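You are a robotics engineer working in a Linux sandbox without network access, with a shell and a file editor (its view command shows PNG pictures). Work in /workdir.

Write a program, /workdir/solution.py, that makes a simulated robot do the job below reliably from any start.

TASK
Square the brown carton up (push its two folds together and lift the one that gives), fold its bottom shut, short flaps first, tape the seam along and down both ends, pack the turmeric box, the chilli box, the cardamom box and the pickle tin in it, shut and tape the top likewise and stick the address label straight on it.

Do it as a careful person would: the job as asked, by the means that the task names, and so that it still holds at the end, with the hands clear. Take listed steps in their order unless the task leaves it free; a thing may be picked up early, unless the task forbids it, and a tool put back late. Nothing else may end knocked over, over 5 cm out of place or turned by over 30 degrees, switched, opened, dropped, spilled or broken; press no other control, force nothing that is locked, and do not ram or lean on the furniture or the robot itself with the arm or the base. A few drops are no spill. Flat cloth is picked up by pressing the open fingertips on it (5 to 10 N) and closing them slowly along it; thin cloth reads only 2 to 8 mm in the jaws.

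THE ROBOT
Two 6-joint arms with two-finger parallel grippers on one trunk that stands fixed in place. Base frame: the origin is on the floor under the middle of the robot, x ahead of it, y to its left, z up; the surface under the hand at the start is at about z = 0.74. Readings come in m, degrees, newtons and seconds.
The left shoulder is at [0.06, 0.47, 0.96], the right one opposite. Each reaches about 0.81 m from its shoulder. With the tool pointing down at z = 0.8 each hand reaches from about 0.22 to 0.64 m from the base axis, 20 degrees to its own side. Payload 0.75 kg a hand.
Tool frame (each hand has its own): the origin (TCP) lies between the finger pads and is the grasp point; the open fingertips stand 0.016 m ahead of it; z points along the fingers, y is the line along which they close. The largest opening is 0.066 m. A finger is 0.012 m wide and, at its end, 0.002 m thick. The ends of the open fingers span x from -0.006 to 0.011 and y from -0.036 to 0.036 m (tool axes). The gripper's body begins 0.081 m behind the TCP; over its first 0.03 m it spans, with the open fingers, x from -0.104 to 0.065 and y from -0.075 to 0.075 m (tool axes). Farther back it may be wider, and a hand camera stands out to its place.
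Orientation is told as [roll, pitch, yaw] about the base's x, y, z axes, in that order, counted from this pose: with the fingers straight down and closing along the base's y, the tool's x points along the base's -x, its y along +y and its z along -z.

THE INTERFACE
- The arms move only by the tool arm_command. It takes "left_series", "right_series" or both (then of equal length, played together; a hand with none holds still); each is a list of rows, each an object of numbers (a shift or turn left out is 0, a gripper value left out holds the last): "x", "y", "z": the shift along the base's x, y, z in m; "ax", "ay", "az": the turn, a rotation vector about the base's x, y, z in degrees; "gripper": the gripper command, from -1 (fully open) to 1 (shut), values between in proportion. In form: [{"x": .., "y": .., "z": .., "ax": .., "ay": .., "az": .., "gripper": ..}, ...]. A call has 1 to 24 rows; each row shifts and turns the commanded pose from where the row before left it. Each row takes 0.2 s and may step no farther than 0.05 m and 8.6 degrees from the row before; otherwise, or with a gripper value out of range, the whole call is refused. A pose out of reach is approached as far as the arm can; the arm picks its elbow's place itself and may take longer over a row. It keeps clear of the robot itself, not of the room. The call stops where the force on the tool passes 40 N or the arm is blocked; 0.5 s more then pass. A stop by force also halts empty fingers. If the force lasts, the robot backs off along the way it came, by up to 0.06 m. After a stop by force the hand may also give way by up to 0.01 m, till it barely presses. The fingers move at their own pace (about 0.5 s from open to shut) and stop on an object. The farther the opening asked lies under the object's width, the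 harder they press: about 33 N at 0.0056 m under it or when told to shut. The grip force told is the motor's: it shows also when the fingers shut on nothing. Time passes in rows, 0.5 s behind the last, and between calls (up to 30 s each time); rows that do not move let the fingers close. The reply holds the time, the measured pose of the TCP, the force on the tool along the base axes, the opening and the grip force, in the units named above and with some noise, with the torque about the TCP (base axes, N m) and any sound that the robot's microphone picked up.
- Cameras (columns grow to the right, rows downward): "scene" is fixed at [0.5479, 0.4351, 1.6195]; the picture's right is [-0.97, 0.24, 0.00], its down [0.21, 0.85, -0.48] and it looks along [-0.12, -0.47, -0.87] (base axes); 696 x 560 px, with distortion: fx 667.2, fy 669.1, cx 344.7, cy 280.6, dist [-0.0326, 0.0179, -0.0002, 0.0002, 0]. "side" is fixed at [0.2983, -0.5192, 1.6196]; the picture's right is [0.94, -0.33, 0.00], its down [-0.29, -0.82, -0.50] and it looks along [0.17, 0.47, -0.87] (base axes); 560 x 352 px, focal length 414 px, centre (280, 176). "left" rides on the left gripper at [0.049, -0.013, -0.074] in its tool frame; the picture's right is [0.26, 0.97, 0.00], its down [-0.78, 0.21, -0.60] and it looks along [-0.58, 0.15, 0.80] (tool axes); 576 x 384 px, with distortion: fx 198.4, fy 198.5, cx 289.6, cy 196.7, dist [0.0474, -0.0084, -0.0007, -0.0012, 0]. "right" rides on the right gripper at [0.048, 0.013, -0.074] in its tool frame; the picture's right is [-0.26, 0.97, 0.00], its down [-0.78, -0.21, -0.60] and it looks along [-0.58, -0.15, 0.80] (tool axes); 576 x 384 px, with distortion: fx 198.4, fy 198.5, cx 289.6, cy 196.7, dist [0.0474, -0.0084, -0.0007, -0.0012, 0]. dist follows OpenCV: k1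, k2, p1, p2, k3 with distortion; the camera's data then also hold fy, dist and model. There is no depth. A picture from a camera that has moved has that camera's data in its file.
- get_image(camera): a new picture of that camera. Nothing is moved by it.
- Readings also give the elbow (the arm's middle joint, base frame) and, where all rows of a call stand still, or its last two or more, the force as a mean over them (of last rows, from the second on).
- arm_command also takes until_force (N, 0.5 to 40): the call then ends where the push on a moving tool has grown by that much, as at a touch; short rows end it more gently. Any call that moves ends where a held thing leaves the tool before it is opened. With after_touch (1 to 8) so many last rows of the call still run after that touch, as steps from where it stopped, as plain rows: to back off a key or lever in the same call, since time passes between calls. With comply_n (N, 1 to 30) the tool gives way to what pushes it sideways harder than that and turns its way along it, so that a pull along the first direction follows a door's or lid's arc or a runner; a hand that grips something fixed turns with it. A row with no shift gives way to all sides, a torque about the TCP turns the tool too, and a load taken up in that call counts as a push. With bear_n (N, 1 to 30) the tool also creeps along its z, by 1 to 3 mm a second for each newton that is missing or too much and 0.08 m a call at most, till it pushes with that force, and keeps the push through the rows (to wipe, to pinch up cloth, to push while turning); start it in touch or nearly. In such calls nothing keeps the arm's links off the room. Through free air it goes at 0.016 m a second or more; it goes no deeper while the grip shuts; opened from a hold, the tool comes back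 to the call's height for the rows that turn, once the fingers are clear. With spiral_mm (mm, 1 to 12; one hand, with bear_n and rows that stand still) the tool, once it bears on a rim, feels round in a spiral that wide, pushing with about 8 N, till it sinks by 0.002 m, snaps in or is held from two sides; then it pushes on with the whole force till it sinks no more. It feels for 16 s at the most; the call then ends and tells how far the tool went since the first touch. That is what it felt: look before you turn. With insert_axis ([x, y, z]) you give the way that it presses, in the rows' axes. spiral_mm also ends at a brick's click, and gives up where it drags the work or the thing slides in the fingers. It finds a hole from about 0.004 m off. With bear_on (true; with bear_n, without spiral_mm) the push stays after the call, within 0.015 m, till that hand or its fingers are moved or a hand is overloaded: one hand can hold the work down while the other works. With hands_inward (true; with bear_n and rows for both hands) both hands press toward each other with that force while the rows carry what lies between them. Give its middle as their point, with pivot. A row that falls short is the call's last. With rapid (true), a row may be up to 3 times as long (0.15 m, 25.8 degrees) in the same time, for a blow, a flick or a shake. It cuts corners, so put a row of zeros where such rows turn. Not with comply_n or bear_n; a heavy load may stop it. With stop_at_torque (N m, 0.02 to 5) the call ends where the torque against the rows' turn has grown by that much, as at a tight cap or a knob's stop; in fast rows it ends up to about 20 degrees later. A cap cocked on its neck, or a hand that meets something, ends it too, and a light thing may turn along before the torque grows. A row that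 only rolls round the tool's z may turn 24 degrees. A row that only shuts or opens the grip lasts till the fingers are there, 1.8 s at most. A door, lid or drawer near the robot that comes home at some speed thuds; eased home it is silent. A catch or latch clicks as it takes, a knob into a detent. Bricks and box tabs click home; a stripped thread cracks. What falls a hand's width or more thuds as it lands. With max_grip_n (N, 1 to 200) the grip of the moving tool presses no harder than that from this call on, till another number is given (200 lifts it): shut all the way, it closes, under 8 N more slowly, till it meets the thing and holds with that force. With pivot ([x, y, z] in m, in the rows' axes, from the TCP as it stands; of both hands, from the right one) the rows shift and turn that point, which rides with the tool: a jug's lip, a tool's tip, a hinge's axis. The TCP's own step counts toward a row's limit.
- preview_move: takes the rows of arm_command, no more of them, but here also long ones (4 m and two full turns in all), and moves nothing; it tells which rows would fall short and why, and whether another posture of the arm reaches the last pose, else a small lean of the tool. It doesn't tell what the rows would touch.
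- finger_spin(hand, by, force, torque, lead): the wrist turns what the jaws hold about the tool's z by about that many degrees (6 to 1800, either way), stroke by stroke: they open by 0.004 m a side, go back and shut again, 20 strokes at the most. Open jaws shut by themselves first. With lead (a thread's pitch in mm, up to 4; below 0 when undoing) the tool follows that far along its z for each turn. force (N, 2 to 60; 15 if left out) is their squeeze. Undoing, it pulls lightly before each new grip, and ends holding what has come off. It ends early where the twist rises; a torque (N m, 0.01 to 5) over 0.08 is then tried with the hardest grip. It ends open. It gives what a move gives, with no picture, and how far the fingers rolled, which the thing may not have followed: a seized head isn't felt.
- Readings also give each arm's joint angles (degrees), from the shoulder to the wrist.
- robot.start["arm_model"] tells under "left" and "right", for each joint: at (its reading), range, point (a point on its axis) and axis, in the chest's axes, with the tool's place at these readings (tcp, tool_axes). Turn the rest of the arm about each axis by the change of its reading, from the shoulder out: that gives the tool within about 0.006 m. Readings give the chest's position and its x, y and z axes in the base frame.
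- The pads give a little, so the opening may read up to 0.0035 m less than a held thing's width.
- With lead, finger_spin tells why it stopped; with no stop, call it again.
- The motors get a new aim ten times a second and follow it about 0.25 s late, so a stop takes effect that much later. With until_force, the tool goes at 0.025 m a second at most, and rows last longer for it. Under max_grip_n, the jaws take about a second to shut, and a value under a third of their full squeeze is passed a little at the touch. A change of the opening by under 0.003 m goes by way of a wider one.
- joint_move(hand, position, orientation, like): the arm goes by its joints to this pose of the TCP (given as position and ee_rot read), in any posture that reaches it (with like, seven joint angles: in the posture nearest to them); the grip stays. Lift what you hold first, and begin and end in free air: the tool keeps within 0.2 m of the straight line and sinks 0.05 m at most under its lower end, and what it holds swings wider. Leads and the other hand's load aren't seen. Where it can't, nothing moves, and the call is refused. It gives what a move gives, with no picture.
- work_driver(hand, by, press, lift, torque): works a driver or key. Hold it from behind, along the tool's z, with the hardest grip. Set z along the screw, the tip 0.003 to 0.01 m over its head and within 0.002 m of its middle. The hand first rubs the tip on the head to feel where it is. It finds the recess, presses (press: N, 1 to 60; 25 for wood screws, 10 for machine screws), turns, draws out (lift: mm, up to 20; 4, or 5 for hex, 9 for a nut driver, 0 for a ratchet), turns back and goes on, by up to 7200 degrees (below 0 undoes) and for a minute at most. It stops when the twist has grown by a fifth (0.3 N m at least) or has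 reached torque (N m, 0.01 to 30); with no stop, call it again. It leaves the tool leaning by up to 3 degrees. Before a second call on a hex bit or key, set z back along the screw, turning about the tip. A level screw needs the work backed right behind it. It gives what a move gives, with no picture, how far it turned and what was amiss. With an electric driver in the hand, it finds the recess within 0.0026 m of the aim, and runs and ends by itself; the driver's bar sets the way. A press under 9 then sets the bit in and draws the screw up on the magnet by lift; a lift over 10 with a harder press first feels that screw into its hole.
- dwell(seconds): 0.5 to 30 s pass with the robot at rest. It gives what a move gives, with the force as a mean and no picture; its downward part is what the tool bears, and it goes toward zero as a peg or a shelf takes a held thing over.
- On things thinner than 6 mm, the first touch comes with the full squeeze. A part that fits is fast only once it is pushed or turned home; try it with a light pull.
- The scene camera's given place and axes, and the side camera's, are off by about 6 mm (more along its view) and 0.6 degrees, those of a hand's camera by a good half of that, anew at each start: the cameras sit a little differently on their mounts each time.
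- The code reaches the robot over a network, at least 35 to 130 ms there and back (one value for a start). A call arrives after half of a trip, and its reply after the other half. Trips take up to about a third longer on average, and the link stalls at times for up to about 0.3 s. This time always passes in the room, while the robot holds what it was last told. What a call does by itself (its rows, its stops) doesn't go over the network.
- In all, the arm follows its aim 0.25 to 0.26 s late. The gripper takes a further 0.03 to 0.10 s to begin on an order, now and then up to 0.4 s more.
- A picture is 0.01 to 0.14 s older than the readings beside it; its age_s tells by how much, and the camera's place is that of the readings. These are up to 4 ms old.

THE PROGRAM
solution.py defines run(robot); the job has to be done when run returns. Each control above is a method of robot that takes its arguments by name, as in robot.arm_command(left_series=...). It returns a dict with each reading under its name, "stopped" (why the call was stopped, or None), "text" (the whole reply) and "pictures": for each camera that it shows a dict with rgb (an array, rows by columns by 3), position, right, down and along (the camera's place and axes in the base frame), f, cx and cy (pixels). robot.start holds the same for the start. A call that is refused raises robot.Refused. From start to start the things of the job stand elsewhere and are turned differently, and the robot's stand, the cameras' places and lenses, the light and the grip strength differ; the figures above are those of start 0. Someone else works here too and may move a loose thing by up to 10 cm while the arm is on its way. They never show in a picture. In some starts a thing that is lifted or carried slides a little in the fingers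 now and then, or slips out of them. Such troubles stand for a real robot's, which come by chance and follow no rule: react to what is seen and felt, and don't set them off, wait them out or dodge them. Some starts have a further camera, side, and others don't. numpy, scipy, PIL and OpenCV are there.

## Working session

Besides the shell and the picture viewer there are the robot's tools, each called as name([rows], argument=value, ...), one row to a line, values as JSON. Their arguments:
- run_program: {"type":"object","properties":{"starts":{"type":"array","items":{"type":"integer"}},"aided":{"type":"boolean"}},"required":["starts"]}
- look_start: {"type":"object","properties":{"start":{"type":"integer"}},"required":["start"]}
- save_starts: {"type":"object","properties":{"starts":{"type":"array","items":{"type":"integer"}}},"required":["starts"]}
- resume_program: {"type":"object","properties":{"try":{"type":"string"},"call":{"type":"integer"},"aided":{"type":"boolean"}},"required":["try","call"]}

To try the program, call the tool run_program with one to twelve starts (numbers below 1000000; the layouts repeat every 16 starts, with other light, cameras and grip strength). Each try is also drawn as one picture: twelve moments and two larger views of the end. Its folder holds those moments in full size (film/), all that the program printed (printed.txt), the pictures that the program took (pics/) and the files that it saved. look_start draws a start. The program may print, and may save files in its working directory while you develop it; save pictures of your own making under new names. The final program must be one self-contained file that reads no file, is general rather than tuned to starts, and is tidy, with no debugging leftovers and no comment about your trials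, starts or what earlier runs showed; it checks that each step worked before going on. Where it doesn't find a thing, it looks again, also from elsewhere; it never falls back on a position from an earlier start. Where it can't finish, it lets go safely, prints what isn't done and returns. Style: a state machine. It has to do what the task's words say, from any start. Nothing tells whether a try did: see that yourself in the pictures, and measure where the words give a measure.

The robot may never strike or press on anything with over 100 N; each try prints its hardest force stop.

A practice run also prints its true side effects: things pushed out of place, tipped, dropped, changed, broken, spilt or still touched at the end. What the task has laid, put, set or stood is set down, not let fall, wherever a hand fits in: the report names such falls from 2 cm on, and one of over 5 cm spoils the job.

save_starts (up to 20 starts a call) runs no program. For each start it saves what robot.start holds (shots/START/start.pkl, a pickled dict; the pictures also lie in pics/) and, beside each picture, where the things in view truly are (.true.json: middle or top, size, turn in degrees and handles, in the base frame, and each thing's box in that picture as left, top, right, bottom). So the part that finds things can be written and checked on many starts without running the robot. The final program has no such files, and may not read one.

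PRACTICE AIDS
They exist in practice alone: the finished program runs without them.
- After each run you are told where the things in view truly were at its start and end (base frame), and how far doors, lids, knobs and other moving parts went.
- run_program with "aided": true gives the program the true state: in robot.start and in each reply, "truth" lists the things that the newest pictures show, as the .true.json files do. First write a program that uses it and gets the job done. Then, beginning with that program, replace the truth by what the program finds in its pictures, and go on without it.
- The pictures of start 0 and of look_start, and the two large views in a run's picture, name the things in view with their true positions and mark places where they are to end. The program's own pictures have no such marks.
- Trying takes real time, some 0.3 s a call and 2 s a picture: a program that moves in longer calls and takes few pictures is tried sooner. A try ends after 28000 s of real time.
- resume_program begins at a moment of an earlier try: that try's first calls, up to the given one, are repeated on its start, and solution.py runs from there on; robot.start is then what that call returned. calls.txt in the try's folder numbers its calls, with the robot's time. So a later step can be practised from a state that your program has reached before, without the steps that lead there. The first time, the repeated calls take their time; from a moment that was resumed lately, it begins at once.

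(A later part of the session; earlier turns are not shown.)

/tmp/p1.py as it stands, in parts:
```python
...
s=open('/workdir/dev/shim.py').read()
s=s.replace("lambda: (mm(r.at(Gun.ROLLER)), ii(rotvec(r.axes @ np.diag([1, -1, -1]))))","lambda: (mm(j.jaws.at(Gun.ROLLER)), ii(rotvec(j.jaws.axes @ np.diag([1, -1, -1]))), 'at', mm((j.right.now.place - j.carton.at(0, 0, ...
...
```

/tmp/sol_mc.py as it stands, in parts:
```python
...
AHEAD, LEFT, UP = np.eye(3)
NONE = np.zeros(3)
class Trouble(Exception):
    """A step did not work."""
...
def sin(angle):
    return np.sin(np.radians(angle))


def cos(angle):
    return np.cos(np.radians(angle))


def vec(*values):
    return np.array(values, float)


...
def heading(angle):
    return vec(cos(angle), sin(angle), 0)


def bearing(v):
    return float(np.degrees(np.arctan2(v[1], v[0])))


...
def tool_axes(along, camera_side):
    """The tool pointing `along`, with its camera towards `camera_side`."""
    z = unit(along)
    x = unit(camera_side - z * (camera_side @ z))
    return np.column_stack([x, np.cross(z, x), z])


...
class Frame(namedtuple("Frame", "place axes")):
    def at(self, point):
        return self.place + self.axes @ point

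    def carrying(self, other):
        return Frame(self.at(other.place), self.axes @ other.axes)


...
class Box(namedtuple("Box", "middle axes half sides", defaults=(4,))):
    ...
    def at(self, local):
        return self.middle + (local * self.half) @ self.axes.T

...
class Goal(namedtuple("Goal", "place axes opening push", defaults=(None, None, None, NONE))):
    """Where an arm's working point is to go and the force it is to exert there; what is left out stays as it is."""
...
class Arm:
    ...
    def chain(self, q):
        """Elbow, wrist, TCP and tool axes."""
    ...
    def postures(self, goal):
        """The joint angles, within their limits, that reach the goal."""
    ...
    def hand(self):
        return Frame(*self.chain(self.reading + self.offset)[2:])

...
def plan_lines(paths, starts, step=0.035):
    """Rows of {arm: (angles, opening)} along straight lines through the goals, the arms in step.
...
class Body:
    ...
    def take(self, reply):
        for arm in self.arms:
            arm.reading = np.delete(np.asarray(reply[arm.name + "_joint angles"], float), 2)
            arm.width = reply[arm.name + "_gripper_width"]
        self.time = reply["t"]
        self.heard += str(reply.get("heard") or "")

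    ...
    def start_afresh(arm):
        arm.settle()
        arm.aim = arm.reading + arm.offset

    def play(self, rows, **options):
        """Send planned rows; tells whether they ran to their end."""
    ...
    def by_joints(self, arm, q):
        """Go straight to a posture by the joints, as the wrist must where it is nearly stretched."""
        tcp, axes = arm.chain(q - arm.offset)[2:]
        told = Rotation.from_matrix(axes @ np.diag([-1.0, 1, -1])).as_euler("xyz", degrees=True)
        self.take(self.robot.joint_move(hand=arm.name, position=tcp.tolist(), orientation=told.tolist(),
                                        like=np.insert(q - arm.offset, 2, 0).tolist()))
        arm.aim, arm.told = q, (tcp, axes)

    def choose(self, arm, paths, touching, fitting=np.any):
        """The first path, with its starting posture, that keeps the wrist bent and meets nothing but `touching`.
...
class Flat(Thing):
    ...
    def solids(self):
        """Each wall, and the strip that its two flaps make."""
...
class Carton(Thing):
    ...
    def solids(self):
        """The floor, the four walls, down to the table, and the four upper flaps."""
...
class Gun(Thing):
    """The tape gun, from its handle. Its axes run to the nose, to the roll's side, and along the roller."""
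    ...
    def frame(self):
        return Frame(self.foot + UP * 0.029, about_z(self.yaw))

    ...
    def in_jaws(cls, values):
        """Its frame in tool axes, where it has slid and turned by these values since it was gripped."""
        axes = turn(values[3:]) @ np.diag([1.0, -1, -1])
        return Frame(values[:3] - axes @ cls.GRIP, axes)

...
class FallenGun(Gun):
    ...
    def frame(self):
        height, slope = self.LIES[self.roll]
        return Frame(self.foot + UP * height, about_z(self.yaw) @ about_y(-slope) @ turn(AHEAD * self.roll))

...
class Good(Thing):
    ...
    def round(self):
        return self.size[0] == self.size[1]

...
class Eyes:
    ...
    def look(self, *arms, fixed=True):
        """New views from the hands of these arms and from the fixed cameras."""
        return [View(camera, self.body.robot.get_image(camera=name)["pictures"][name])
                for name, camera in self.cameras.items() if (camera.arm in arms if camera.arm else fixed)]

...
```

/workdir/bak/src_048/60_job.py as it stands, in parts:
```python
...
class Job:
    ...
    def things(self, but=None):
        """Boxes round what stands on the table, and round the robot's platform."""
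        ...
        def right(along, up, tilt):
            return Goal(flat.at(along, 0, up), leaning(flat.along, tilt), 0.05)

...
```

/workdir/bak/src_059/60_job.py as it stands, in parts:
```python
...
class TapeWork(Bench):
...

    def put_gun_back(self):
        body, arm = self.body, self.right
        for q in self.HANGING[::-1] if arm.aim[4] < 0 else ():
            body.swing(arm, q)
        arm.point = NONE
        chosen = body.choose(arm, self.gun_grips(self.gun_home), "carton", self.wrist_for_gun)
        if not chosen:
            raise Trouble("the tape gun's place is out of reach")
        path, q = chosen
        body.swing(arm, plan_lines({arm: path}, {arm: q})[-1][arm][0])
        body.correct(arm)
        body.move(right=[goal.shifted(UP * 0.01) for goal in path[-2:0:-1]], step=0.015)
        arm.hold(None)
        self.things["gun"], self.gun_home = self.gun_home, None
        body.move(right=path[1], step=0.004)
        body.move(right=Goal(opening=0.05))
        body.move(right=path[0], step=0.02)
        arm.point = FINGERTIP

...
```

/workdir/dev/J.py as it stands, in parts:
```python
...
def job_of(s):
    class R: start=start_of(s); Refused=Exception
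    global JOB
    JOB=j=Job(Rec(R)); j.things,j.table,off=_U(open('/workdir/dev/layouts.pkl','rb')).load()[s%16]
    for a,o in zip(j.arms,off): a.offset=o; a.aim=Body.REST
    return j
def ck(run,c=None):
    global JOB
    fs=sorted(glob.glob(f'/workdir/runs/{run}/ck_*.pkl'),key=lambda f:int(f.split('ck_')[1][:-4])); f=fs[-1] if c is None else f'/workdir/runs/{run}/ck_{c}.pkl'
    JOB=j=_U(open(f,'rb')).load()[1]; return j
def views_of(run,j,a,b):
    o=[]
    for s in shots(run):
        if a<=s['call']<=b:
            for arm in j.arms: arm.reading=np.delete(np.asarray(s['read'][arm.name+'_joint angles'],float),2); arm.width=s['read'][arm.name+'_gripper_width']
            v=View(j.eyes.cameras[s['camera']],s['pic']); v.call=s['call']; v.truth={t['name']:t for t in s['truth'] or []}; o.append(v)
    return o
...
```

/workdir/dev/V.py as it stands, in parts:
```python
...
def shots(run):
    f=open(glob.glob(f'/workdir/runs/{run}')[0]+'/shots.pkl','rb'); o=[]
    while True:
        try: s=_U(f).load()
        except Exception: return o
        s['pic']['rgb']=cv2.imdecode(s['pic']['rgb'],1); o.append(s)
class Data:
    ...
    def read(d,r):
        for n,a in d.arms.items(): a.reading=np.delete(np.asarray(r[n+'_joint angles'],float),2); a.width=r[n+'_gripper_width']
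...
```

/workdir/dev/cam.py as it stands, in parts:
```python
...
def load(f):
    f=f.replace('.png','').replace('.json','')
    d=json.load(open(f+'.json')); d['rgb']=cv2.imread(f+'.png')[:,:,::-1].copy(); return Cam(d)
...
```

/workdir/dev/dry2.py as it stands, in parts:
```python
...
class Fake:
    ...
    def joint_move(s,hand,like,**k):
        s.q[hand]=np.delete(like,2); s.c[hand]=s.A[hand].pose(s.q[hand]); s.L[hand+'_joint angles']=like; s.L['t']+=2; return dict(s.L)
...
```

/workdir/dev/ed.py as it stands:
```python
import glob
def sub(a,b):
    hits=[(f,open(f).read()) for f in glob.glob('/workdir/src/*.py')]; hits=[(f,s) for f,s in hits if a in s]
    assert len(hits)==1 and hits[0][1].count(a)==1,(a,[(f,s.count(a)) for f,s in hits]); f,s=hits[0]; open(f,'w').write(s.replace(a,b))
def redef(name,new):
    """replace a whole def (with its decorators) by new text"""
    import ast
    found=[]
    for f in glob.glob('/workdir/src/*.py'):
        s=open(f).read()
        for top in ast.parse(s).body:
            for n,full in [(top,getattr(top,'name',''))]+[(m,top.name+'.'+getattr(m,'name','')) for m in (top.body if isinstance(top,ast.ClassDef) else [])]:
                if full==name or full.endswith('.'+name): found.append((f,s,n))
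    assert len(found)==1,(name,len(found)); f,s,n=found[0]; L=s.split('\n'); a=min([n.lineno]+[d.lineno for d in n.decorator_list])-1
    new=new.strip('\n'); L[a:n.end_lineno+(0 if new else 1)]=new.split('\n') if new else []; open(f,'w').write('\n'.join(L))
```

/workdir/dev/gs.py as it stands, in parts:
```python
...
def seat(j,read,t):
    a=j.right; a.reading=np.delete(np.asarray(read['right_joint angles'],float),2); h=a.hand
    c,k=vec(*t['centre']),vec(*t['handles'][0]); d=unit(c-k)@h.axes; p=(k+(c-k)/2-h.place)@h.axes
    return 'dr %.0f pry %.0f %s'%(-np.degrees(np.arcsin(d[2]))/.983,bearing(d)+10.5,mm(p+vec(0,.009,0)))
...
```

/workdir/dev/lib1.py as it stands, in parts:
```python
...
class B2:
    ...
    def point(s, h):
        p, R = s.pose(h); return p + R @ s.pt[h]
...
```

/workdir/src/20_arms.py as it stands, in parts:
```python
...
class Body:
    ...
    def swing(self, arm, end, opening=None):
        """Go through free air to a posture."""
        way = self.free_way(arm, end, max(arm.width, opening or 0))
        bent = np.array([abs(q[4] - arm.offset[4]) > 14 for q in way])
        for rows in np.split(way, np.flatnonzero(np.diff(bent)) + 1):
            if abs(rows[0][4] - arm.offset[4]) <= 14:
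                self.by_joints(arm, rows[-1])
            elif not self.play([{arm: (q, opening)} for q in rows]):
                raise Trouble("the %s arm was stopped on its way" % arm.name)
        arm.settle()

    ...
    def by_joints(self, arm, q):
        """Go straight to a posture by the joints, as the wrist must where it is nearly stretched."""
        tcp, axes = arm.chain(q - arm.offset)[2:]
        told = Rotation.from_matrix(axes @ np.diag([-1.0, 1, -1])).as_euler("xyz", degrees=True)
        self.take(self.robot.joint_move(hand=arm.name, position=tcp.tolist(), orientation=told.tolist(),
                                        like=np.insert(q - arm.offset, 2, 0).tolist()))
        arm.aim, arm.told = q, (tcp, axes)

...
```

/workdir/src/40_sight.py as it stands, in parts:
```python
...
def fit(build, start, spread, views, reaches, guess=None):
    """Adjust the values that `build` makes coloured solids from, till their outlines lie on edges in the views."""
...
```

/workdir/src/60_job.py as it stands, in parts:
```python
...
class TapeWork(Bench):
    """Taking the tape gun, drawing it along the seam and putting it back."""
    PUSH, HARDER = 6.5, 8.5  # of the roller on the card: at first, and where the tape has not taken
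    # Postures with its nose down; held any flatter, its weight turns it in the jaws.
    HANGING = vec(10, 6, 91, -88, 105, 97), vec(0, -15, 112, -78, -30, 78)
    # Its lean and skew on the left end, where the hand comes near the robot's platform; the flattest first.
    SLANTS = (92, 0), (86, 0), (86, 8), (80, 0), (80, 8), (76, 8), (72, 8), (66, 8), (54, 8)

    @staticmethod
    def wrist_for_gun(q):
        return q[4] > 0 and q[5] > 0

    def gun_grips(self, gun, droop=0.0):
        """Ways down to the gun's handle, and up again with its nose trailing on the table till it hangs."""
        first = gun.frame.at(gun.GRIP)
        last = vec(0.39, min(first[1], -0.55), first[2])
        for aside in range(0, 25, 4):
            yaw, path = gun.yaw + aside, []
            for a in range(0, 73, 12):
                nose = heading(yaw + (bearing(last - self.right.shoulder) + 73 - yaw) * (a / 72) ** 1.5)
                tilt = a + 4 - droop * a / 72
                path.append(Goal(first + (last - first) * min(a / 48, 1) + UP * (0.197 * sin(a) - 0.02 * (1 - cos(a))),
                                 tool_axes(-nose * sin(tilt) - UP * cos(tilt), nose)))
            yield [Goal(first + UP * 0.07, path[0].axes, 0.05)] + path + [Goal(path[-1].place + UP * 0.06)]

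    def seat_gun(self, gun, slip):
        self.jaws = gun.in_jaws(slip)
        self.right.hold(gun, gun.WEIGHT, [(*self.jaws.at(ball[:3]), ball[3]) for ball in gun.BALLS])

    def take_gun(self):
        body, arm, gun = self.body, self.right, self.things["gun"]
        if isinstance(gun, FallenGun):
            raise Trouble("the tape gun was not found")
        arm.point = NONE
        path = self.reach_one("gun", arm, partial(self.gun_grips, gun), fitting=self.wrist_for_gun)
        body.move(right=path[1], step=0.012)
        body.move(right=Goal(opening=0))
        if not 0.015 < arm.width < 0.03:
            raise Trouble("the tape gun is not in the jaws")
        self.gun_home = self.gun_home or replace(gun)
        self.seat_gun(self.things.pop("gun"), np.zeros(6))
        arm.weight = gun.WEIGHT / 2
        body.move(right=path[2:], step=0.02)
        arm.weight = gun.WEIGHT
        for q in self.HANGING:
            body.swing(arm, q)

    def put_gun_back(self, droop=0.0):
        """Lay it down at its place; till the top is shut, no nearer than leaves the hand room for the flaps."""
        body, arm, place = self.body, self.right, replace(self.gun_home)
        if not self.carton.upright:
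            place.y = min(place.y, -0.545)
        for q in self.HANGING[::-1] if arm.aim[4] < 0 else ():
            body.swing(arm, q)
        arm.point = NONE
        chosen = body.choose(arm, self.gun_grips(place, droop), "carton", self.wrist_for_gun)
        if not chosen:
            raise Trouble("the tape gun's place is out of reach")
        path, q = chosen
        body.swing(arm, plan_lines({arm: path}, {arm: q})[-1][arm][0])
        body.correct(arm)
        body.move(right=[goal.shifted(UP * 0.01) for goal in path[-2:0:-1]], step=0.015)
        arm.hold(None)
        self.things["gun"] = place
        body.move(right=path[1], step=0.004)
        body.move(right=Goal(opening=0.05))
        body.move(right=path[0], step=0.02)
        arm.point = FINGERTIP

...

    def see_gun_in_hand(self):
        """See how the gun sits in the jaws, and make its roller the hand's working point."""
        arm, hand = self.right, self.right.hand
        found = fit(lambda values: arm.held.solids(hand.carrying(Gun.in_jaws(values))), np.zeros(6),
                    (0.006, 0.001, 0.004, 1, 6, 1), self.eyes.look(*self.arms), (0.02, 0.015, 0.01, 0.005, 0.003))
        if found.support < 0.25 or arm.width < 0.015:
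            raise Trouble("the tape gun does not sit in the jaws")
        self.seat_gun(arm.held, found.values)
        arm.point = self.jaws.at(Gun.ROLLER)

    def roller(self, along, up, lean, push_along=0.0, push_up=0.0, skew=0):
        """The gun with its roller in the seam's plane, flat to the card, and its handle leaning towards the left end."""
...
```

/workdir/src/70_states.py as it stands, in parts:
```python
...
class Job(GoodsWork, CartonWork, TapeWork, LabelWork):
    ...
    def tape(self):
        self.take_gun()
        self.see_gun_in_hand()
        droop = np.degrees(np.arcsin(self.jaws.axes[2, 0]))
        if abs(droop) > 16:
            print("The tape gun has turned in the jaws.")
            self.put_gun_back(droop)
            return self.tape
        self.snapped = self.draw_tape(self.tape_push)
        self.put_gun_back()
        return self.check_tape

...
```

View /workdir/v/a.png

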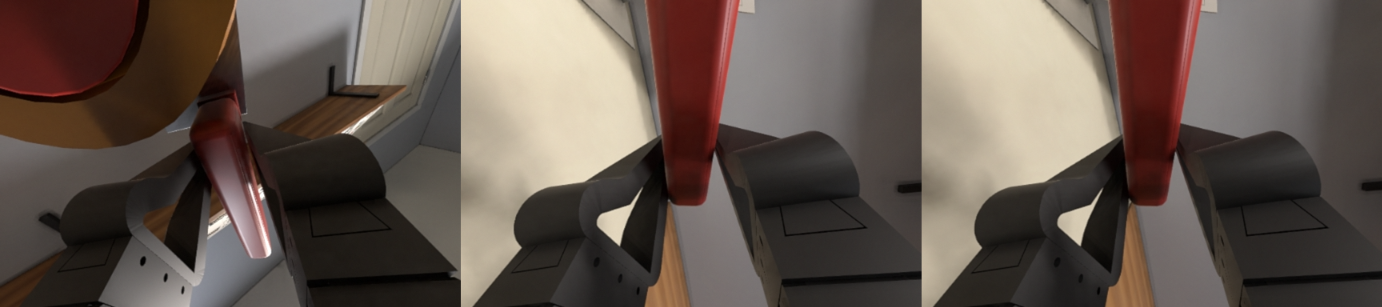

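```bash
cd /workdir; cat > /tmp/a.py <<'E'
exec(open('/workdir/dev/J.py').read())
np.set_printoptions(precision=3,suppress=True,linewidth=150)
for run,c0,c in (('073_start67',180,214),('073_start67',180,200),('073_start70',643,661),('073_start70',181,198)):
    j=ck(run,c0); a=j.right; gun=j.things['gun']
    cs=[s['call'] for s in shots(run) if c-6<=s['call']<=c+2]; 
    V=views_of(run,j,c-len(j.eyes.cameras)+1,c); hand=a.hand; print(run,cs,[v.camera.name for v in V])
    for slide in (0,.025,.05,.075,.1):
        f=fit(lambda v: gun.solids(hand.carrying(Gun.in_jaws(v))), vec(slide,0,0,0,0,0),(0.006, 0.001, 0.004, 1, 6, 1),V,(0.02, 0.015, 0.01, 0.005, 0.003))
        print(slide,f.values,'sup %.2f n %d merit %.1f'%(f.support,f.count,f.merit))
E
python3 /tmp/a.py; sed -n 166,200p src/40_sight.py
```

```text
073_start67 [211, 212, 213, 214] ['left', 'right', 'scene', 'side']
0 [-0.002 -0.    -0.001 -0.051  0.319  0.02 ] sup 0.06 n 24 merit 1.5
0.025 [ 0.018 -0.     0.     0.039  0.207 -0.166] sup 0.06 n 25 merit 1.6
0.05 [ 0.057  0.    -0.001 -0.003 -1.115  0.289] sup 0.08 n 37 merit 3.1
0.075 [ 0.09   0.    -0.001  0.229 -2.134  0.445] sup 0.15 n 73 merit 11.1
0.1 [ 0.098  0.     0.     0.001 -2.883 -0.035] sup 0.15 n 73 merit 11.1
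073_start67 [197, 198, 199, 200] ['left', 'right', 'scene', 'side']
0 [ 0.005 -0.001  0.004 -0.633  3.914 -0.766] sup 0.45 n 205 merit 92.2
0.025 [ 0.005 -0.001  0.004 -0.482  4.245 -0.857] sup 0.44 n 202 merit 89.1
0.05 [ 0.028  0.     0.004 -0.024  4.077 -0.071] sup 0.24 n 107 merit 25.8
0.075 [ 0.082 -0.001 -0.001 -0.137  5.563 -0.553] sup 0.15 n 58 merit 8.8
0.1 [ 0.091  0.001 -0.001  0.292  5.583  0.368] sup 0.16 n 58 merit 9.0
073_start70 [658, 659, 660, 661] ['left', 'right', 'scene', 'side']
0 [  0.009   0.001  -0.     -0.599 -11.67   -0.239] sup 0.24 n 101 merit 24.2
0.025 [  0.008  -0.     -0.005  -0.716 -15.633  -0.019] sup 0.31 n 132 merit 40.7
0.05 [  0.044   0.     -0.     -0.084 -12.726  -0.188] sup 0.19 n 70 merit 13.0
0.075 [ 0.074  0.     0.003 -0.034 -9.736 -0.419] sup 0.12 n 41 merit 4.8
0.1 [ 0.102  0.     0.001 -0.089 -3.403 -0.582] sup 0.09 n 31 merit 2.7
073_start70 [195, 196, 197, 198] ['left', 'right', 'scene', 'side']
0 [ 0.022  0.001  0.018  0.225 17.456  0.282] sup 0.58 n 289 merit 167.0
0.025 [ 0.022  0.001  0.018  0.22  17.478  0.315] sup 0.58 n 293 merit 171.4
0.05 [ 0.022  0.001  0.018  0.182 17.53   0.343] sup 0.60 n 300 merit 178.9
0.075 [ 0.061  0.001  0.016  0.356 10.313  0.123] sup 0.25 n 105 merit 26.1
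0.1 [ 0.101  0.     0.009  0.137  7.285 -0.618] sup 0.13 n 51 merit 6.8
class Fit(namedtuple("Fit", "values doubt support count")):
    """Values with their standard errors; the share of the outline in plain view, and the points, that lie on edges."""

    @property
    def merit(self):
        return self.count * self.support

    @property
    def sure(self):
        return self.support > (0.35 if self.count > 120 else 0.5) and self.count >= 20 and self.doubt[:2].max() < 0.003


def fit(build, start, spread, views, reaches, guess=None):
    """Adjust the values that `build` makes coloured solids from, till their outlines lie on edges in the views."""
    start, spread = np.asarray(start, float), np.asarray(spread, float)
    moved = np.zeros(len(start)) if guess is None else (guess - start) / spread
    for reach in reaches:
        solids = build(start + moved * spread)
        marks = [view.find_edges(solids, reach) for view in views]

        def misfit(change):
            changed = build(start + (moved + change) * spread)
            return np.concatenate([view.misfit(changed, m) for view, m in zip(views, marks)])
        errors, change = misfit(0), np.zeros(len(start))
        slopes = np.column_stack([(misfit(d) - errors) / 0.01 for d in np.eye(len(start)) * 0.01])
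        for tolerance in np.geomspace(reach / 0.0015, max(1.5, reach / 0.008), 6):
            weights = 0.15 / (1 + ((errors + slopes @ change) / tolerance) ** 2) ** 2
            normal = (slopes.T * weights) @ slopes + np.eye(len(start))
            change = -np.linalg.solve(normal, (slopes.T * weights) @ errors + moved)
        moved += change
    count = int(np.sum(np.abs(errors + slopes @ change) < 2.5))
    return Fit(start + moved * spread, np.sqrt(np.diag(np.linalg.inv(normal))) * spread,
               count / (sum(m.tried for m in marks) + 5), count)
```

```bash
cd /workdir; cat > /tmp/a.py <<'E'
exec(open('/workdir/dev/J.py').read())
np.set_printoptions(precision=2,suppress=True,linewidth=150)
def grips(self,gun,X,H,droop=0):
        first = gun.frame.at(gun.GRIP)
        last = vec(X, min(first[1], -0.55), first[2])
        for aside in range(0, 25, 4):
            yaw, path = gun.yaw + aside, []
            for a in range(0, 73, 12):
                nose = heading(yaw + (bearing(last - self.right.shoulder) + H - yaw) * (a / 72) ** 1.5)
                tilt = a + 4 - droop * a / 72
                path.append(Goal(first + (last - first) * min(a / 48, 1) + UP * (0.197 * sin(a) - 0.02 * (1 - cos(a))),
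                                 tool_axes(-nose * sin(tilt) - UP * cos(tilt), nose)))
            yield [Goal(first + UP * 0.07, path[0].axes, 0.05)] + path + [Goal(path[-1].place + UP * 0.06)]
for s in (0,4,6,7,12):
  j=job_of(s); a=j.right; a.point=NONE; g=j.things['gun']
  for X in (.39,.47):
    for p in grips(j,g,X,73):
        Q=[q for q in a.postures(p[0]) if j.wrist_for_gun(q)]
        rows=Q and plan_lines({a:p},{a:Q[0]})
        if rows:
            R=np.array([(x.place+x.axes@vec(.1875,.0325,-.007))[:2] for x in p[1:-1]])
            print(s,X,rows[-1][a][0].round(),'roller',R[[0,2,4,6]].round(2).tolist()); break
    else: print(s,X,None)
for s in range(16):
    import json,glob
    T=json.load(open(glob.glob(f'/workdir/shots/{s}/pics/*scene*.true.json')[0])); T=T if isinstance(T,list) else T.get('things',T)
    print(s,[(t['name'][:12],np.round(t.get('middle',t.get('top',t.get('position',[0])))[:2],2).tolist()) for t in T if 'leaf' in t['name'] or 'stand' in t['name']])
E
python3 /tmp/a.py
```

```text
0 0.39 [ 11.  26.  97. -53. 115. 136.] roller [[0.61, -0.53], [0.57, -0.51], [0.51, -0.5], [0.44, -0.52]]
0 0.47 [ 10.  38.  74. -59. 118. 125.] roller [[0.61, -0.53], [0.61, -0.51], [0.59, -0.5], [0.52, -0.52]]
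4 0.39 [ -3.  30.  89. -55. 116. 133.] roller [[0.75, -0.57], [0.64, -0.57], [0.51, -0.59], [0.45, -0.62]]
4 0.47 [ -1.  43.  66. -61. 119. 121.] roller [[0.75, -0.57], [0.68, -0.57], [0.58, -0.58], [0.53, -0.61]]
6 0.39 [ 11.  26.  97. -52. 115. 136.] roller [[0.63, -0.49], [0.59, -0.49], [0.51, -0.5], [0.44, -0.52]]
6 0.47 [ 10.  38.  74. -59. 118. 125.] roller [[0.63, -0.49], [0.63, -0.49], [0.59, -0.5], [0.52, -0.52]]
7 0.39 [ -5.  31.  87. -55. 116. 132.] roller [[0.71, -0.69], [0.63, -0.66], [0.51, -0.63], [0.45, -0.64]]
7 0.47 None
12 0.39 [-10.  34.  82. -57. 116. 130.] roller [[0.6, -0.68], [0.57, -0.67], [0.51, -0.66], [0.45, -0.67]]
12 0.47 [ -8.  47.  58. -64. 120. 117.] roller [[0.6, -0.68], [0.61, -0.66], [0.59, -0.65], [0.53, -0.67]]
0 []
1 []
2 []
3 []
4 []
5 []
6 []
7 []
8 []
9 []
10 [('carton leafl', [0])]
11 []
12 []
13 []
14 []
15 []
```

```bash
cd /workdir; python3 - <<'E'
import cv2,numpy as np,glob
o=[cv2.resize(cv2.imread(glob.glob(f'shots/{s}/pics/*scene.png')[0])[0:330,60:640],None,fx=.6,fy=.6,interpolation=cv2.INTER_AREA) for s in range(16)]
cv2.imwrite('v/a.png',np.vstack([np.hstack(o[i:i+4]) for i in range(0,16,4)]))
E
```

```text
(no output)
```

View /workdir/v/a.png

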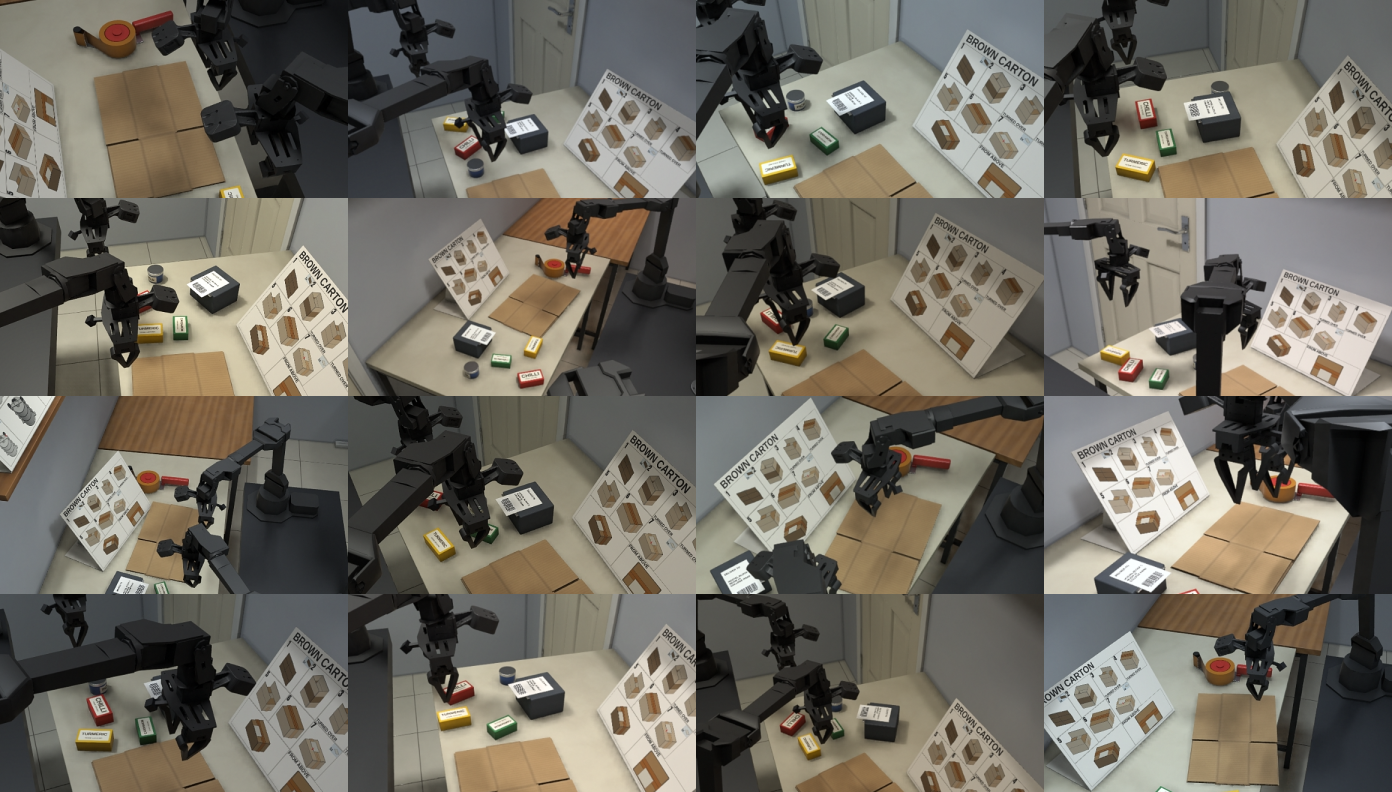

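```bash
cd /workdir; cat > /tmp/a.py <<'E'
exec(open('/workdir/dev/J.py').read())
np.set_printoptions(precision=2,suppress=True,linewidth=150)
def grips(self,gun,X,H,droop=0):
        first = gun.frame.at(gun.GRIP)
        last = vec(X, min(first[1], -0.55), first[2])
        for aside in range(0, 25, 4):
            yaw, path = gun.yaw + aside, []
            for a in range(0, 73, 12):
                nose = heading(yaw + (bearing(last - self.right.shoulder) + H - yaw) * (a / 72) ** 1.5)
                tilt = a + 4 - droop * a / 72
                path.append(Goal(first + (last - first) * min(a / 48, 1) + UP * (0.197 * sin(a) - 0.02 * (1 - cos(a))),
                                 tool_axes(-nose * sin(tilt) - UP * cos(tilt), nose)))
            yield [Goal(first + UP * 0.07, path[0].axes, 0.05)] + path + [Goal(path[-1].place + UP * 0.06)]
for s in (0,7,12):
  j=job_of(s); a=j.right; a.point=NONE; g=j.things['gun']; a.offset=a.offset*0; a.HIGH=a.HIGH+vec(0,0,0,0,9,0)
  for X,H in ((.39,73),(.45,73),(.45,77),(.45,82)):
    for p in grips(j,g,X,H):
        Q=[q for q in a.postures(p[0]) if j.wrist_for_gun(q)]
        rows=Q and plan_lines({a:p},{a:Q[0]})
        if rows:
            R=np.array([(x.place+x.axes@vec(.1875,.0325,-.007))[:2] for x in p[1:-1]])
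            print(s,X,H,rows[-1][a][0].round(),'max q5 %.0f'%max(r[a][0][4] for r in rows),'roller',R[[0,2,4,6]].round(2).tolist()); break
    else: print(s,X,None)
for H0 in (j.HANGING[0],vec(6,22,76,-88,105,98),vec(6,26,76,-87,105,102)):
    print(H0,a.chain(H0)[3][:,0])
    for q in np.linspace(H0,j.HANGING[1],6): print('  ',a.chain(q)[2],a.chain(q)[3][2,0].round(3))
E
python3 /tmp/a.py; cat dev/x21.py
```

```text
0 0.39 73 [ 11.  26.  97. -53. 115. 136.] max q5 115 roller [[0.61, -0.53], [0.57, -0.51], [0.51, -0.5], [0.44, -0.52]]
0 0.45 73 [ 11.  35.  81. -57. 117. 128.] max q5 117 roller [[0.61, -0.53], [0.6, -0.51], [0.57, -0.5], [0.5, -0.52]]
0 0.45 77 [ 12.  33.  84. -59. 114. 128.] max q5 114 roller [[0.61, -0.53], [0.6, -0.51], [0.56, -0.5], [0.5, -0.52]]
0 0.45 82 [ 13.  31.  88. -61. 110. 128.] max q5 110 roller [[0.61, -0.53], [0.6, -0.51], [0.56, -0.49], [0.5, -0.51]]
7 0.39 73 [ -5.  31.  87. -55. 116. 132.] max q5 116 roller [[0.71, -0.69], [0.63, -0.66], [0.51, -0.63], [0.45, -0.64]]
7 0.45 73 [ -4.  40.  71. -60. 118. 123.] max q5 118 roller [[0.71, -0.69], [0.66, -0.66], [0.57, -0.63], [0.51, -0.63]]
7 0.45 77 [ -3.  38.  75. -61. 115. 124.] max q5 115 roller [[0.71, -0.69], [0.66, -0.66], [0.57, -0.62], [0.51, -0.63]]
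7 0.45 82 [ -2.  36.  79. -63. 110. 124.] max q5 111 roller [[0.71, -0.69], [0.66, -0.65], [0.57, -0.62], [0.51, -0.62]]
12 0.39 73 [-10.  34.  82. -57. 116. 130.] max q5 116 roller [[0.6, -0.68], [0.57, -0.67], [0.51, -0.66], [0.45, -0.67]]
12 0.45 73 [ -8.  44.  65. -62. 119. 121.] max q5 119 roller [[0.6, -0.68], [0.6, -0.67], [0.57, -0.65], [0.51, -0.67]]
12 0.45 77 [ -8.  41.  69. -62. 115. 121.] max q5 115 roller [[0.6, -0.68], [0.6, -0.66], [0.57, -0.65], [0.51, -0.67]]
12 0.45 82 [ -7.  38.  75. -64. 111. 122.] max q5 111 roller [[0.6, -0.68], [0.6, -0.66], [0.57, -0.64], [0.51, -0.66]]
[ 10.   6.  91. -88. 105.  97.] [-0.  0. -1.]
   [ 0.42 -0.6   1.22] -1.0
   [ 0.49 -0.61  1.2 ] -0.994
   [ 0.54 -0.57  1.19] -0.987
   [ 0.57 -0.52  1.19] -0.986
   [ 0.56 -0.44  1.21] -0.993
   [ 0.51 -0.37  1.23] -0.999
[  6.  22.  76. -88. 105.  98.] [-0. -0. -1.]
   [ 0.49 -0.62  1.17] -1.0
   [ 0.54 -0.62  1.18] -0.994
   [ 0.59 -0.59  1.18] -0.986
   [ 0.6  -0.53  1.19] -0.985
   [ 0.57 -0.45  1.2 ] -0.992
   [ 0.51 -0.37  1.23] -0.999
[  6.  26.  76. -87. 105. 102.] [-0.01 -0.   -1.  ]
   [ 0.5  -0.62  1.14] -1.0
   [ 0.56 -0.62  1.15] -0.992
   [ 0.59 -0.59  1.15] -0.98
   [ 0.6  -0.53  1.17] -0.979
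   [ 0.58 -0.45  1.2 ] -0.99
   [ 0.51 -0.37  1.23] -0.999
# drop the gun on purpose and recover, three times
N=[0]
def _mr(j):
    N[0]+=1
    if N[0]>3: raise Halt
    log('== DROP',N[0],call()); j.take_gun(); b=j.body
    if N[0]==2: b.swing(j.right,j.HANGING[0])
    if N[0]==3: b.move(right=j.right.by(vec(-.06,-.1,-.15)))
    if N[0]==1: b.by_joints(j.right,j.right.aim+vec(0,0,0,0,35,0))
    b.move(right=Goal(opening=.04)); b.take(b.robot.dwell(seconds=.5)); b.move(right=Goal(opening=0))
    if 'DRY' in globals(): j.right.hold(None); j.things['gun']=FallenGun(*((.454,-.689,97),(.5,-.5,-130),(.4,-.5,5))[N[0]-1],j.table.height,180*(N[0]!=2))
    raise Trouble('dropped')
_mr.__name__='make_room'; Job.make_room=_mr
Job.judge_opening=lambda j: j.make_room
STOP=lambda j,n,k: n=='recover' and k>9
```

```bash
cd /workdir; cat > /tmp/e.py <<'E'
exec(open('/workdir/dev/ed.py').read())
sub("HANGING = vec(10, 6, 91, -88, 105, 97),","HANGING = vec(6, 24, 76, -88, 105, 100),")
redef('gun_grips','''    def gun_grips(self, gun, slid=0.0, droops=(0.0,)):
        """Ways down to the gun's handle, and up again with its nose trailing on the table till it hangs."""
        first = gun.frame.at(gun.GRIP - AHEAD * slid)
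        last = vec(0.45, min(first[1], -0.55), first[2])
        for droop, aside in product(droops, range(0, 25, 4)):
            yaw, path = gun.yaw + aside, []
            for a in range(0, 73, 12):
                nose = heading(yaw + (bearing(last - self.right.shoulder) + 79 - yaw) * (a / 72) ** 1.5)
                tilt, up = a + 4 - droop * a / 72, (0.197 + slid) * sin(a) - 0.02 * (1 - cos(a))
                path.append(Goal(first + (last - first) * min(a / 48, 1) + UP * up,
                                 tool_axes(-nose * sin(tilt) - UP * cos(tilt), nose)))
            yield [Goal(first + UP * 0.07, path[0].axes, 0.05)] + path + [Goal(path[-1].place + UP * 0.06)]
''')
sub('''    def put_gun_back(self, droop=0.0):''','''    def put_gun_back(self):''')
sub('''        chosen = body.choose(arm, self.gun_grips(place, droop), "carton", self.wrist_for_gun)''',
'''        slid, droop = self.gun_slip
        chosen = body.choose(arm, self.gun_grips(place, slid, (droop, droop / 2, 0)), "carton", self.wrist_for_gun)''')
sub('''    def take_gun(self):''','''    @property
    def gun_slip(self):
        """How far the jaws now are behind the place where they took the handle, and how far the nose droops."""
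        nose = self.jaws.axes[:, 0]
        return Gun.GRIP[0] + self.jaws.place @ nose, np.degrees(np.arcsin(nose[2]))

    def take_gun(self):''')
redef('see_gun_in_hand','''    def see_gun_in_hand(self):
        """See how the gun sits in the jaws, and make its roller the hand's working point."""
        arm, hand, views = self.right, self.right.hand, self.eyes.look(*self.arms)
        found = max((fit(lambda values: arm.held.solids(hand.carrying(Gun.in_jaws(values))), (slid, 0, 0, 0, 0, 0),
                         (0.006, 0.001, 0.004, 1, 6, 1), views, (0.02, 0.015, 0.01, 0.005, 0.003))
                     for slid in (0, 0.025, 0.06, 0.09)), key=lambda seat: seat.merit)
        self.seat_gun(arm.held, found.values)
        if found.support < 0.25 or arm.width < 0.015 or self.gun_slip[0] > 0.035:
            raise Trouble("the tape gun does not sit in the jaws")
        arm.point = self.jaws.at(Gun.ROLLER)
''')
sub('''        droop = np.degrees(np.arcsin(self.jaws.axes[2, 0]))
        if abs(droop) > 16:
            print("The tape gun has turned in the jaws.")
            self.put_gun_back(droop)''','''        slid, droop = self.gun_slip
        if slid > 0.02 or abs(droop) > 16:
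            print("The tape gun has shifted in the jaws.")
            self.put_gun_back()''')
sub('''        self.take(self.robot.joint_move(hand=arm.name, position=tcp.tolist(), orientation=told.tolist(),
                                        like=np.insert(q - arm.offset, 2, 0).tolist()))
        arm.aim, arm.told = q, (tcp, axes)''','''        reply = self.robot.joint_move(hand=arm.name, position=tcp.tolist(), orientation=told.tolist(),
                                      like=np.insert(q - arm.offset, 2, 0).tolist())
        self.take(reply)
        arm.aim, arm.told = q, (tcp, axes)
        if reply["stopped"]:
            self.start_afresh(arm)
        return not reply["stopped"]''')
sub('''        """Go straight to a posture by the joints, as the wrist must where it is nearly stretched."""''','''        """Go straight to a posture by the joints, as a nearly stretched wrist must; tells whether it got there."""''')
sub('''            if abs(rows[0][4] - arm.offset[4]) <= 14:
                self.by_joints(arm, rows[-1])
            elif not self.play([{arm: (q, opening)} for q in rows]):
                raise''','''            stretched = abs(rows[0][4] - arm.offset[4]) <= 14
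            if not (self.by_joints(arm, rows[-1]) if stretched else self.play([{arm: (q, opening)} for q in rows])):
                raise''')
E
python3 /tmp/e.py; grep -h "!! joint_move" runs/0[567]*/log.txt | cut -c1-200; grep -n "put_inside" runs/073_start7[457]/log.txt | grep " m " | sed 's/runs.073_start//; s/log.txt:[0-9]*: *//' | awk 'NR%4==2' | cut -c1-120; grep -n "def see_gun_in_hand\|see_gun_in_hand" dev/*.py | cut -c1-220; ls dev
```

```text
  !! joint_move 222 325.2 stopped (right hand): the held thing left the tool; the commanded pose is now the measured one | 
74/m 339 put_inside:1457 | r (492 -163 772) e(5 -4 6) F[-5 -6 12] w49.6 q5=11 T0.08
74/m 381 put_inside:1457 | r (405 -151 770) e(-2 0 4) F[-8 -6 5] w49.5 q5=61 T-0.01
74/m 421 put_inside:1457 | r (505 -229 778) e(10 -8 13) F[-8 -8 15] w44.7 q5=16 T-0.09
74/m 458 put_inside:1457 | r (406 -217 765) e(-2 -3 0) F[-7 -5 1] w52.7 q5=70 T-0.02
75/m 305 put_inside:1457 | r (482 -156 771) e(0 1 5) F[-4 -4 7] w49.1 q5=11 T0.04
75/m 344 put_inside:1457 | r (391 -159 768) e(-3 0 2) F[-5 -5 6] w49.3 q5=60 T0.15
75/m 384 put_inside:1457 | r (482 -231 765) e(-3 0 0) F[-5 -4 3] w43.8 q5=13 T-0.04
75/m 425 put_inside:1457 | r (393 -232 765) e(-2 1 0) F[-6 -4 2] w52.5 q5=67 T-0.06
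77/m 332 put_inside:1457 | r (488 -159 770) e(0 0 4) F[-5 -3 8] w49.5 q5=13 T0.02
77/m 371 put_inside:1457 | r (399 -159 768) e(-2 -2 1) F[-7 -4 3] w49.2 q5=63 T-0.01
77/m 411 put_inside:1457 | r (489 -232 766) e(-2 -2 1) F[-5 -4 3] w44.1 q5=16 T-0.04
77/m 448 put_inside:1457 | r (400 -230 767) e(-1 -2 1) F[-7 -4 2] w51.9 q5=70 T-0.09
dev/gs.py:9:    for l in logline(run,'see_gun_in_hand'):
dev/shim.py:61:for _n in ('see_gun_in_hand', 'see_label', 'tape_gaps', 'taped_side', 'squaring_site', 'take_label'):
dev/shim.py:65:        log('  ' + _n, call(), {'see_gun_in_hand': lambda: (mm(j.jaws.at(Gun.ROLLER)), ii(rotvec(j.jaws.axes @ np.diag([1, -1, -1]))), 'at', mm((j.right.now.place - j.carton.at(0, 0, 0)) @ np.column_stack(
dev/shim.py:70:for _n in [n for n in vars(Job) if callable(getattr(Job, n)) and n[0] != '_' and n not in ('park', 'let_go', 'see_gun_in_hand', 'see_label', 'tape_gaps', 'taped_side', 'squaring_site', 'take_label')]:
dev/sw.py:9:        g=re.findall(r"see_gun_in_hand \d+ \('\((-?\d+) (-?\d+) (-?\d+)\)', '\[-?\d+ (-?\d+) -?\d+\]', 'at', '\((-?\d+) (-?\d+) (-?\d+)\)'",blk)
dev/x1.py:1:Job.see_gun_in_hand = true_gun_in_hand
dev/x20.py:3:    body, c, jaws = self.body, self.carton, self.see_gun_in_hand(); R=self.right
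dev/x24.py:8:            try: jaws=j.see_gun_in_hand()
dev/x25.py:16:        j.see_gun_in_hand(); _fine(j, v(j)); j.body.move(right=j.right.by(-j.carton.along*.035)); j.body.move(right=v(j)[0])
dev/x3.py:1:Job.see_gun_in_hand = true_gun_in_hand
J.py
S.py
V.py
b.sh
c1.py
c2.py
c3.py
c4.py
c5.py
cal.pkl
cam.py
cm.py
d1.py
dl.sh
dry.py
dry.sh
dry2.py
e1.py
e10.py
e11.py
e12.py
e13.py
e14.py
e15.py
e16.py
e2.py
e3.py
e4.py
e5.py
e6.py
e7.py
e8.py
e9.py
ed.py
f1.py
f2.py
f3.py
f4.py
f5.py
f6.py
face.py
gg.py
gh.py
gs.py
k1.py
k2.py
k3.py
k4.py
k5.py
k6.py
k7.py
l1.py
l2.py
last.sh
layouts.pkl
lg.sh
lib0.py
lib1.py
mk.sh
mock.py
mont.py
pnp.pkl
pv.sh
shim.py
sw.py
t.py
t2.py
tail.py
tl.py
top16.py
tr.py
tt.py
v1.py
x1.py
x2.py
x20.py
x21.py
x22.py
x23.py
x24.py
x25.py
x26.py
x27.py
x3.py
x4.py
x5.py
x6.py
```

```bash
cd /workdir; for s in 74 75; do grep "see .*carton" runs/073_start$s/log.txt | awk '$2>280 && $2<480' | sed 's/sup.*| true/|/' | cut -c1-170; done; sed -n 315,355p src/60_job.py; ls runs/073_start74 runs/073_start74/film | head -40 | tr '\n' ' '
```

```text
  see 289 carton moved 7.2 Carton (441 -223) yaw -1.9 corner 91.4 flaps [0 1 1 1] | (528 -220 792) y-92.0 t90 bbf=90 fbf=90 lbf=89 lw=88 rbf=89
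  see 298 carton moved 3.7 Carton (441 -220) yaw -1.7 corner 91.0 flaps [2 0 1 2] | (528 -220 792) y-92.0 t90 lbf=89 lw=88 rbf=89
  see 334 carton moved 2.8 Carton (442 -222) yaw -2.0 corner 92.0 flaps [0 0 0 1] | (528 -220 792) y-92.0 t90 bbf=90 fbf=90 lbf=89 lw=88
  see 376 carton moved 13.9 Carton (450 -212) yaw -1.3 corner 92.5 flaps [0 0 0 1] | (536 -210 792) y-91.0 t90 bbf=90 fbf=90 lbf=89 lw=88 rbf=89
  see 416 carton moved 1.6 Carton (451 -211) yaw -1.4 corner 92.3 flaps [1 0 0 1] | (537 -208 792) y-91.0 t90 bbf=90 fbf=90 lbf=89 lw=88 rbf=89
  see 455 carton moved 11.7 Carton (452 -202) yaw -0.3 corner 92.4 flaps [1 0 0 1] | (538 -197 792) y-90.0 t90 bbf=90 fbf=90 lbf=89 lw=88 rbf=89
  see 471 carton moved 1.2 Carton (451 -202) yaw -0.5 corner 91.6 flaps [1 0 1 0] | (538 -197 792) y-90.0 t90 bbf=90 fbf=90 lbf=89 lw=88 rbf=89
  see 479 carton moved 4.8 Carton (435 -143) yaw 25.8 corner 92.1 flaps [1 0 1 1] | (513 -100 792) y-64.0 t90 bbf=90 fbf=90 lbf=89 lw=88 rbf=89
  see 282 carton moved 1.9 Carton (438 -222) yaw 0.4 corner 90.1 flaps [1 -1 1 0] | (528 -225 792) y-90.0 t90 lbf=89 lw=89 rbf=89
  see 303 carton moved 1.0 Carton (438 -222) yaw 0.6 corner 91.2 flaps [0 -1 1 1] | (528 -225 792) y-90.0 t90 bbf=90 fbf=90 lbf=89 lw=89
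  see 342 carton moved 1.0 Carton (439 -221) yaw 0.5 corner 91.0 flaps [0 -1 0 1] | (528 -224 792) y-90.0 t90 bbf=90 fbf=90 lbf=89 lw=89
  see 382 carton moved 1.2 Carton (440 -220) yaw 0.5 corner 90.8 flaps [0 -1 1 1] | (529 -223 792) y-90.0 t90 bbf=90 fbf=90 lbf=89 lw=89 rbf=89
  see 423 carton moved 0.3 Carton (440 -221) yaw 0.6 corner 91.2 flaps [1 0 1 1] | (529 -223 792) y-90.0 t90 bbf=90 fbf=90 lbf=89 lw=89 rbf=89
  see 438 carton moved 0.4 Carton (440 -220) yaw 0.6 corner 89.6 flaps [1 0 2 1] | (529 -223 792) y-90.0 t90 bbf=90 fbf=90 lbf=89 lw=89 rbf=89
  see 446 carton moved 4.0 Carton (433 -142) yaw 27.0 corner 90.7 flaps [0 0 1 1] | (514 -106 792) y-63.0 t90 bbf=90 fbf=90 lbf=89 lw=89 rbf=89
  see 454 carton moved 1.6 Carton (433 -143) yaw 26.8 corner 91.1 flaps [0 0 1 0] | (514 -106 792) y-63.0 t90 lbf=89 lw=89 rbf=89
  see 467 carton moved 4.8 Carton (436 -146) yaw 26.4 corner 90.4 flaps [94 51 1 0] | (517 -110 792) y-63.0 t90 bbf=90 fbf=90 lbf=89 ltf=94 lw=89 rbf=89 rtf=51
  see 479 carton moved 0.9 Carton (436 -146) yaw 26.5 corner 90.5 flaps [94 92 0 1] | (517 -110 792) y-64.0 t90 fbf=90 lbf=89 ltf=94 lw=89 rbf=89 rtf=91
    def push_to_the_left(self):
        c = self.carton
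        way = self.reach_one("carton", self.right, lambda: [
            [self.at_end(self.right, c.at(0, 0, -0.04), c.along, tilt, 0, gap) for gap in (0.03, -0.06, -0.03)]
            for tilt in (50, 40, 65)])
        self.body.move(right=way[1:], step=0.008)
        c.x, c.y, _ = c.at(0.06, 0, 0)
        self.see("carton")

    def bring_back(self, place):
        """Bring the carton back to a place if it has strayed from it; tells whether it had."""
        strayed = norm(self.carton.foot - place.foot) > 0.04 or abs(self.carton.yaw - place.yaw) > 12
        if strayed:
            self.shift_carton(place)
        return strayed

    def fold_short_flaps(self):
        """Fold both in; the left hand stays on its flap, and the right one creases its own so that it stays down."""
        body, c = self.body, self.carton

        def arc(arm, angle):
            return Goal(c.at(-arm.sign * (0.123 - 0.06 * sin(angle)), 0, 0.006 * sin(angle) + 0.06 * cos(angle)),
                        leaning(arm.sign * c.along, 63 - 13 * arm.sign), 0.06)
        self.move_both(self.reach_both(lambda arm: [[arc(arm, a) for a in (-20, 0, 20, 45, 65, 82)]])[1:], step=0.01)
        c.flaps[:2] = 94, max(c.flaps[1], 52)
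        on = Goal(c.at(0.08, 0.04, 0.01))
        body.move(left=[Goal(c.at(0.1, 0, 0.05)), Goal(c.at(0.1, 0.04, 0.05), None, 0.035), Goal(c.at(0.082, 0.04, 0.025)),
                        on, on.pushing(-UP * 7)], step=0.012)
        body.move(right=[arc(self.right, 112), Goal(c.at(-0.07, 0, 0.04)), Goal(c.at(-0.11, 0, 0.09))], step=0.015)
        creasing = self.reach_one("carton", self.right, lambda: [[
            Goal(c.at(-0.12, 0.015, 0.06), leaning(c.across, 15), WIDE),
            Goal(c.at(-0.118, 0.015, 0)), Goal(c.at(-0.12, 0.015, -0.03))]])
        body.move(right=creasing[1:], step=0.01)
        body.move(right=Goal(opening=0))
        creased = self.right.width < 0.012
        c.flaps[1] = 91
        body.move(right=Goal(opening=WIDE))
        body.move(right=[Goal(c.at(-0.118, 0.015, 0.03)), Goal(c.at(-0.15, 0, 0.09))])
        if not creased:
            raise Trouble("the right short flap is not creased")

runs/073_start74: calls.txt ck_0.pkl ck_115.pkl ck_178.pkl ck_253.pkl ck_264.pkl ck_289.pkl ck_298.pkl ck_317.pkl ck_341.pkl ck_359.pkl ck_383.pkl ck_399.pkl ck_42.pkl ck_423.pkl ck_439.pkl ck_460.pkl ck_479.pkl ck_503.pkl ck_531.pkl ck_56.pkl ck_560.pkl ck_588.pkl ck_618.pkl ck_646.pkl ck_676.pkl ck_704.pkl ck_734.pkl ck_762.pkl ck_77.pkl ck_791.pkl ck_96.pkl film film.png log.txt pics printed.txt shots.pkl solution.py 
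```

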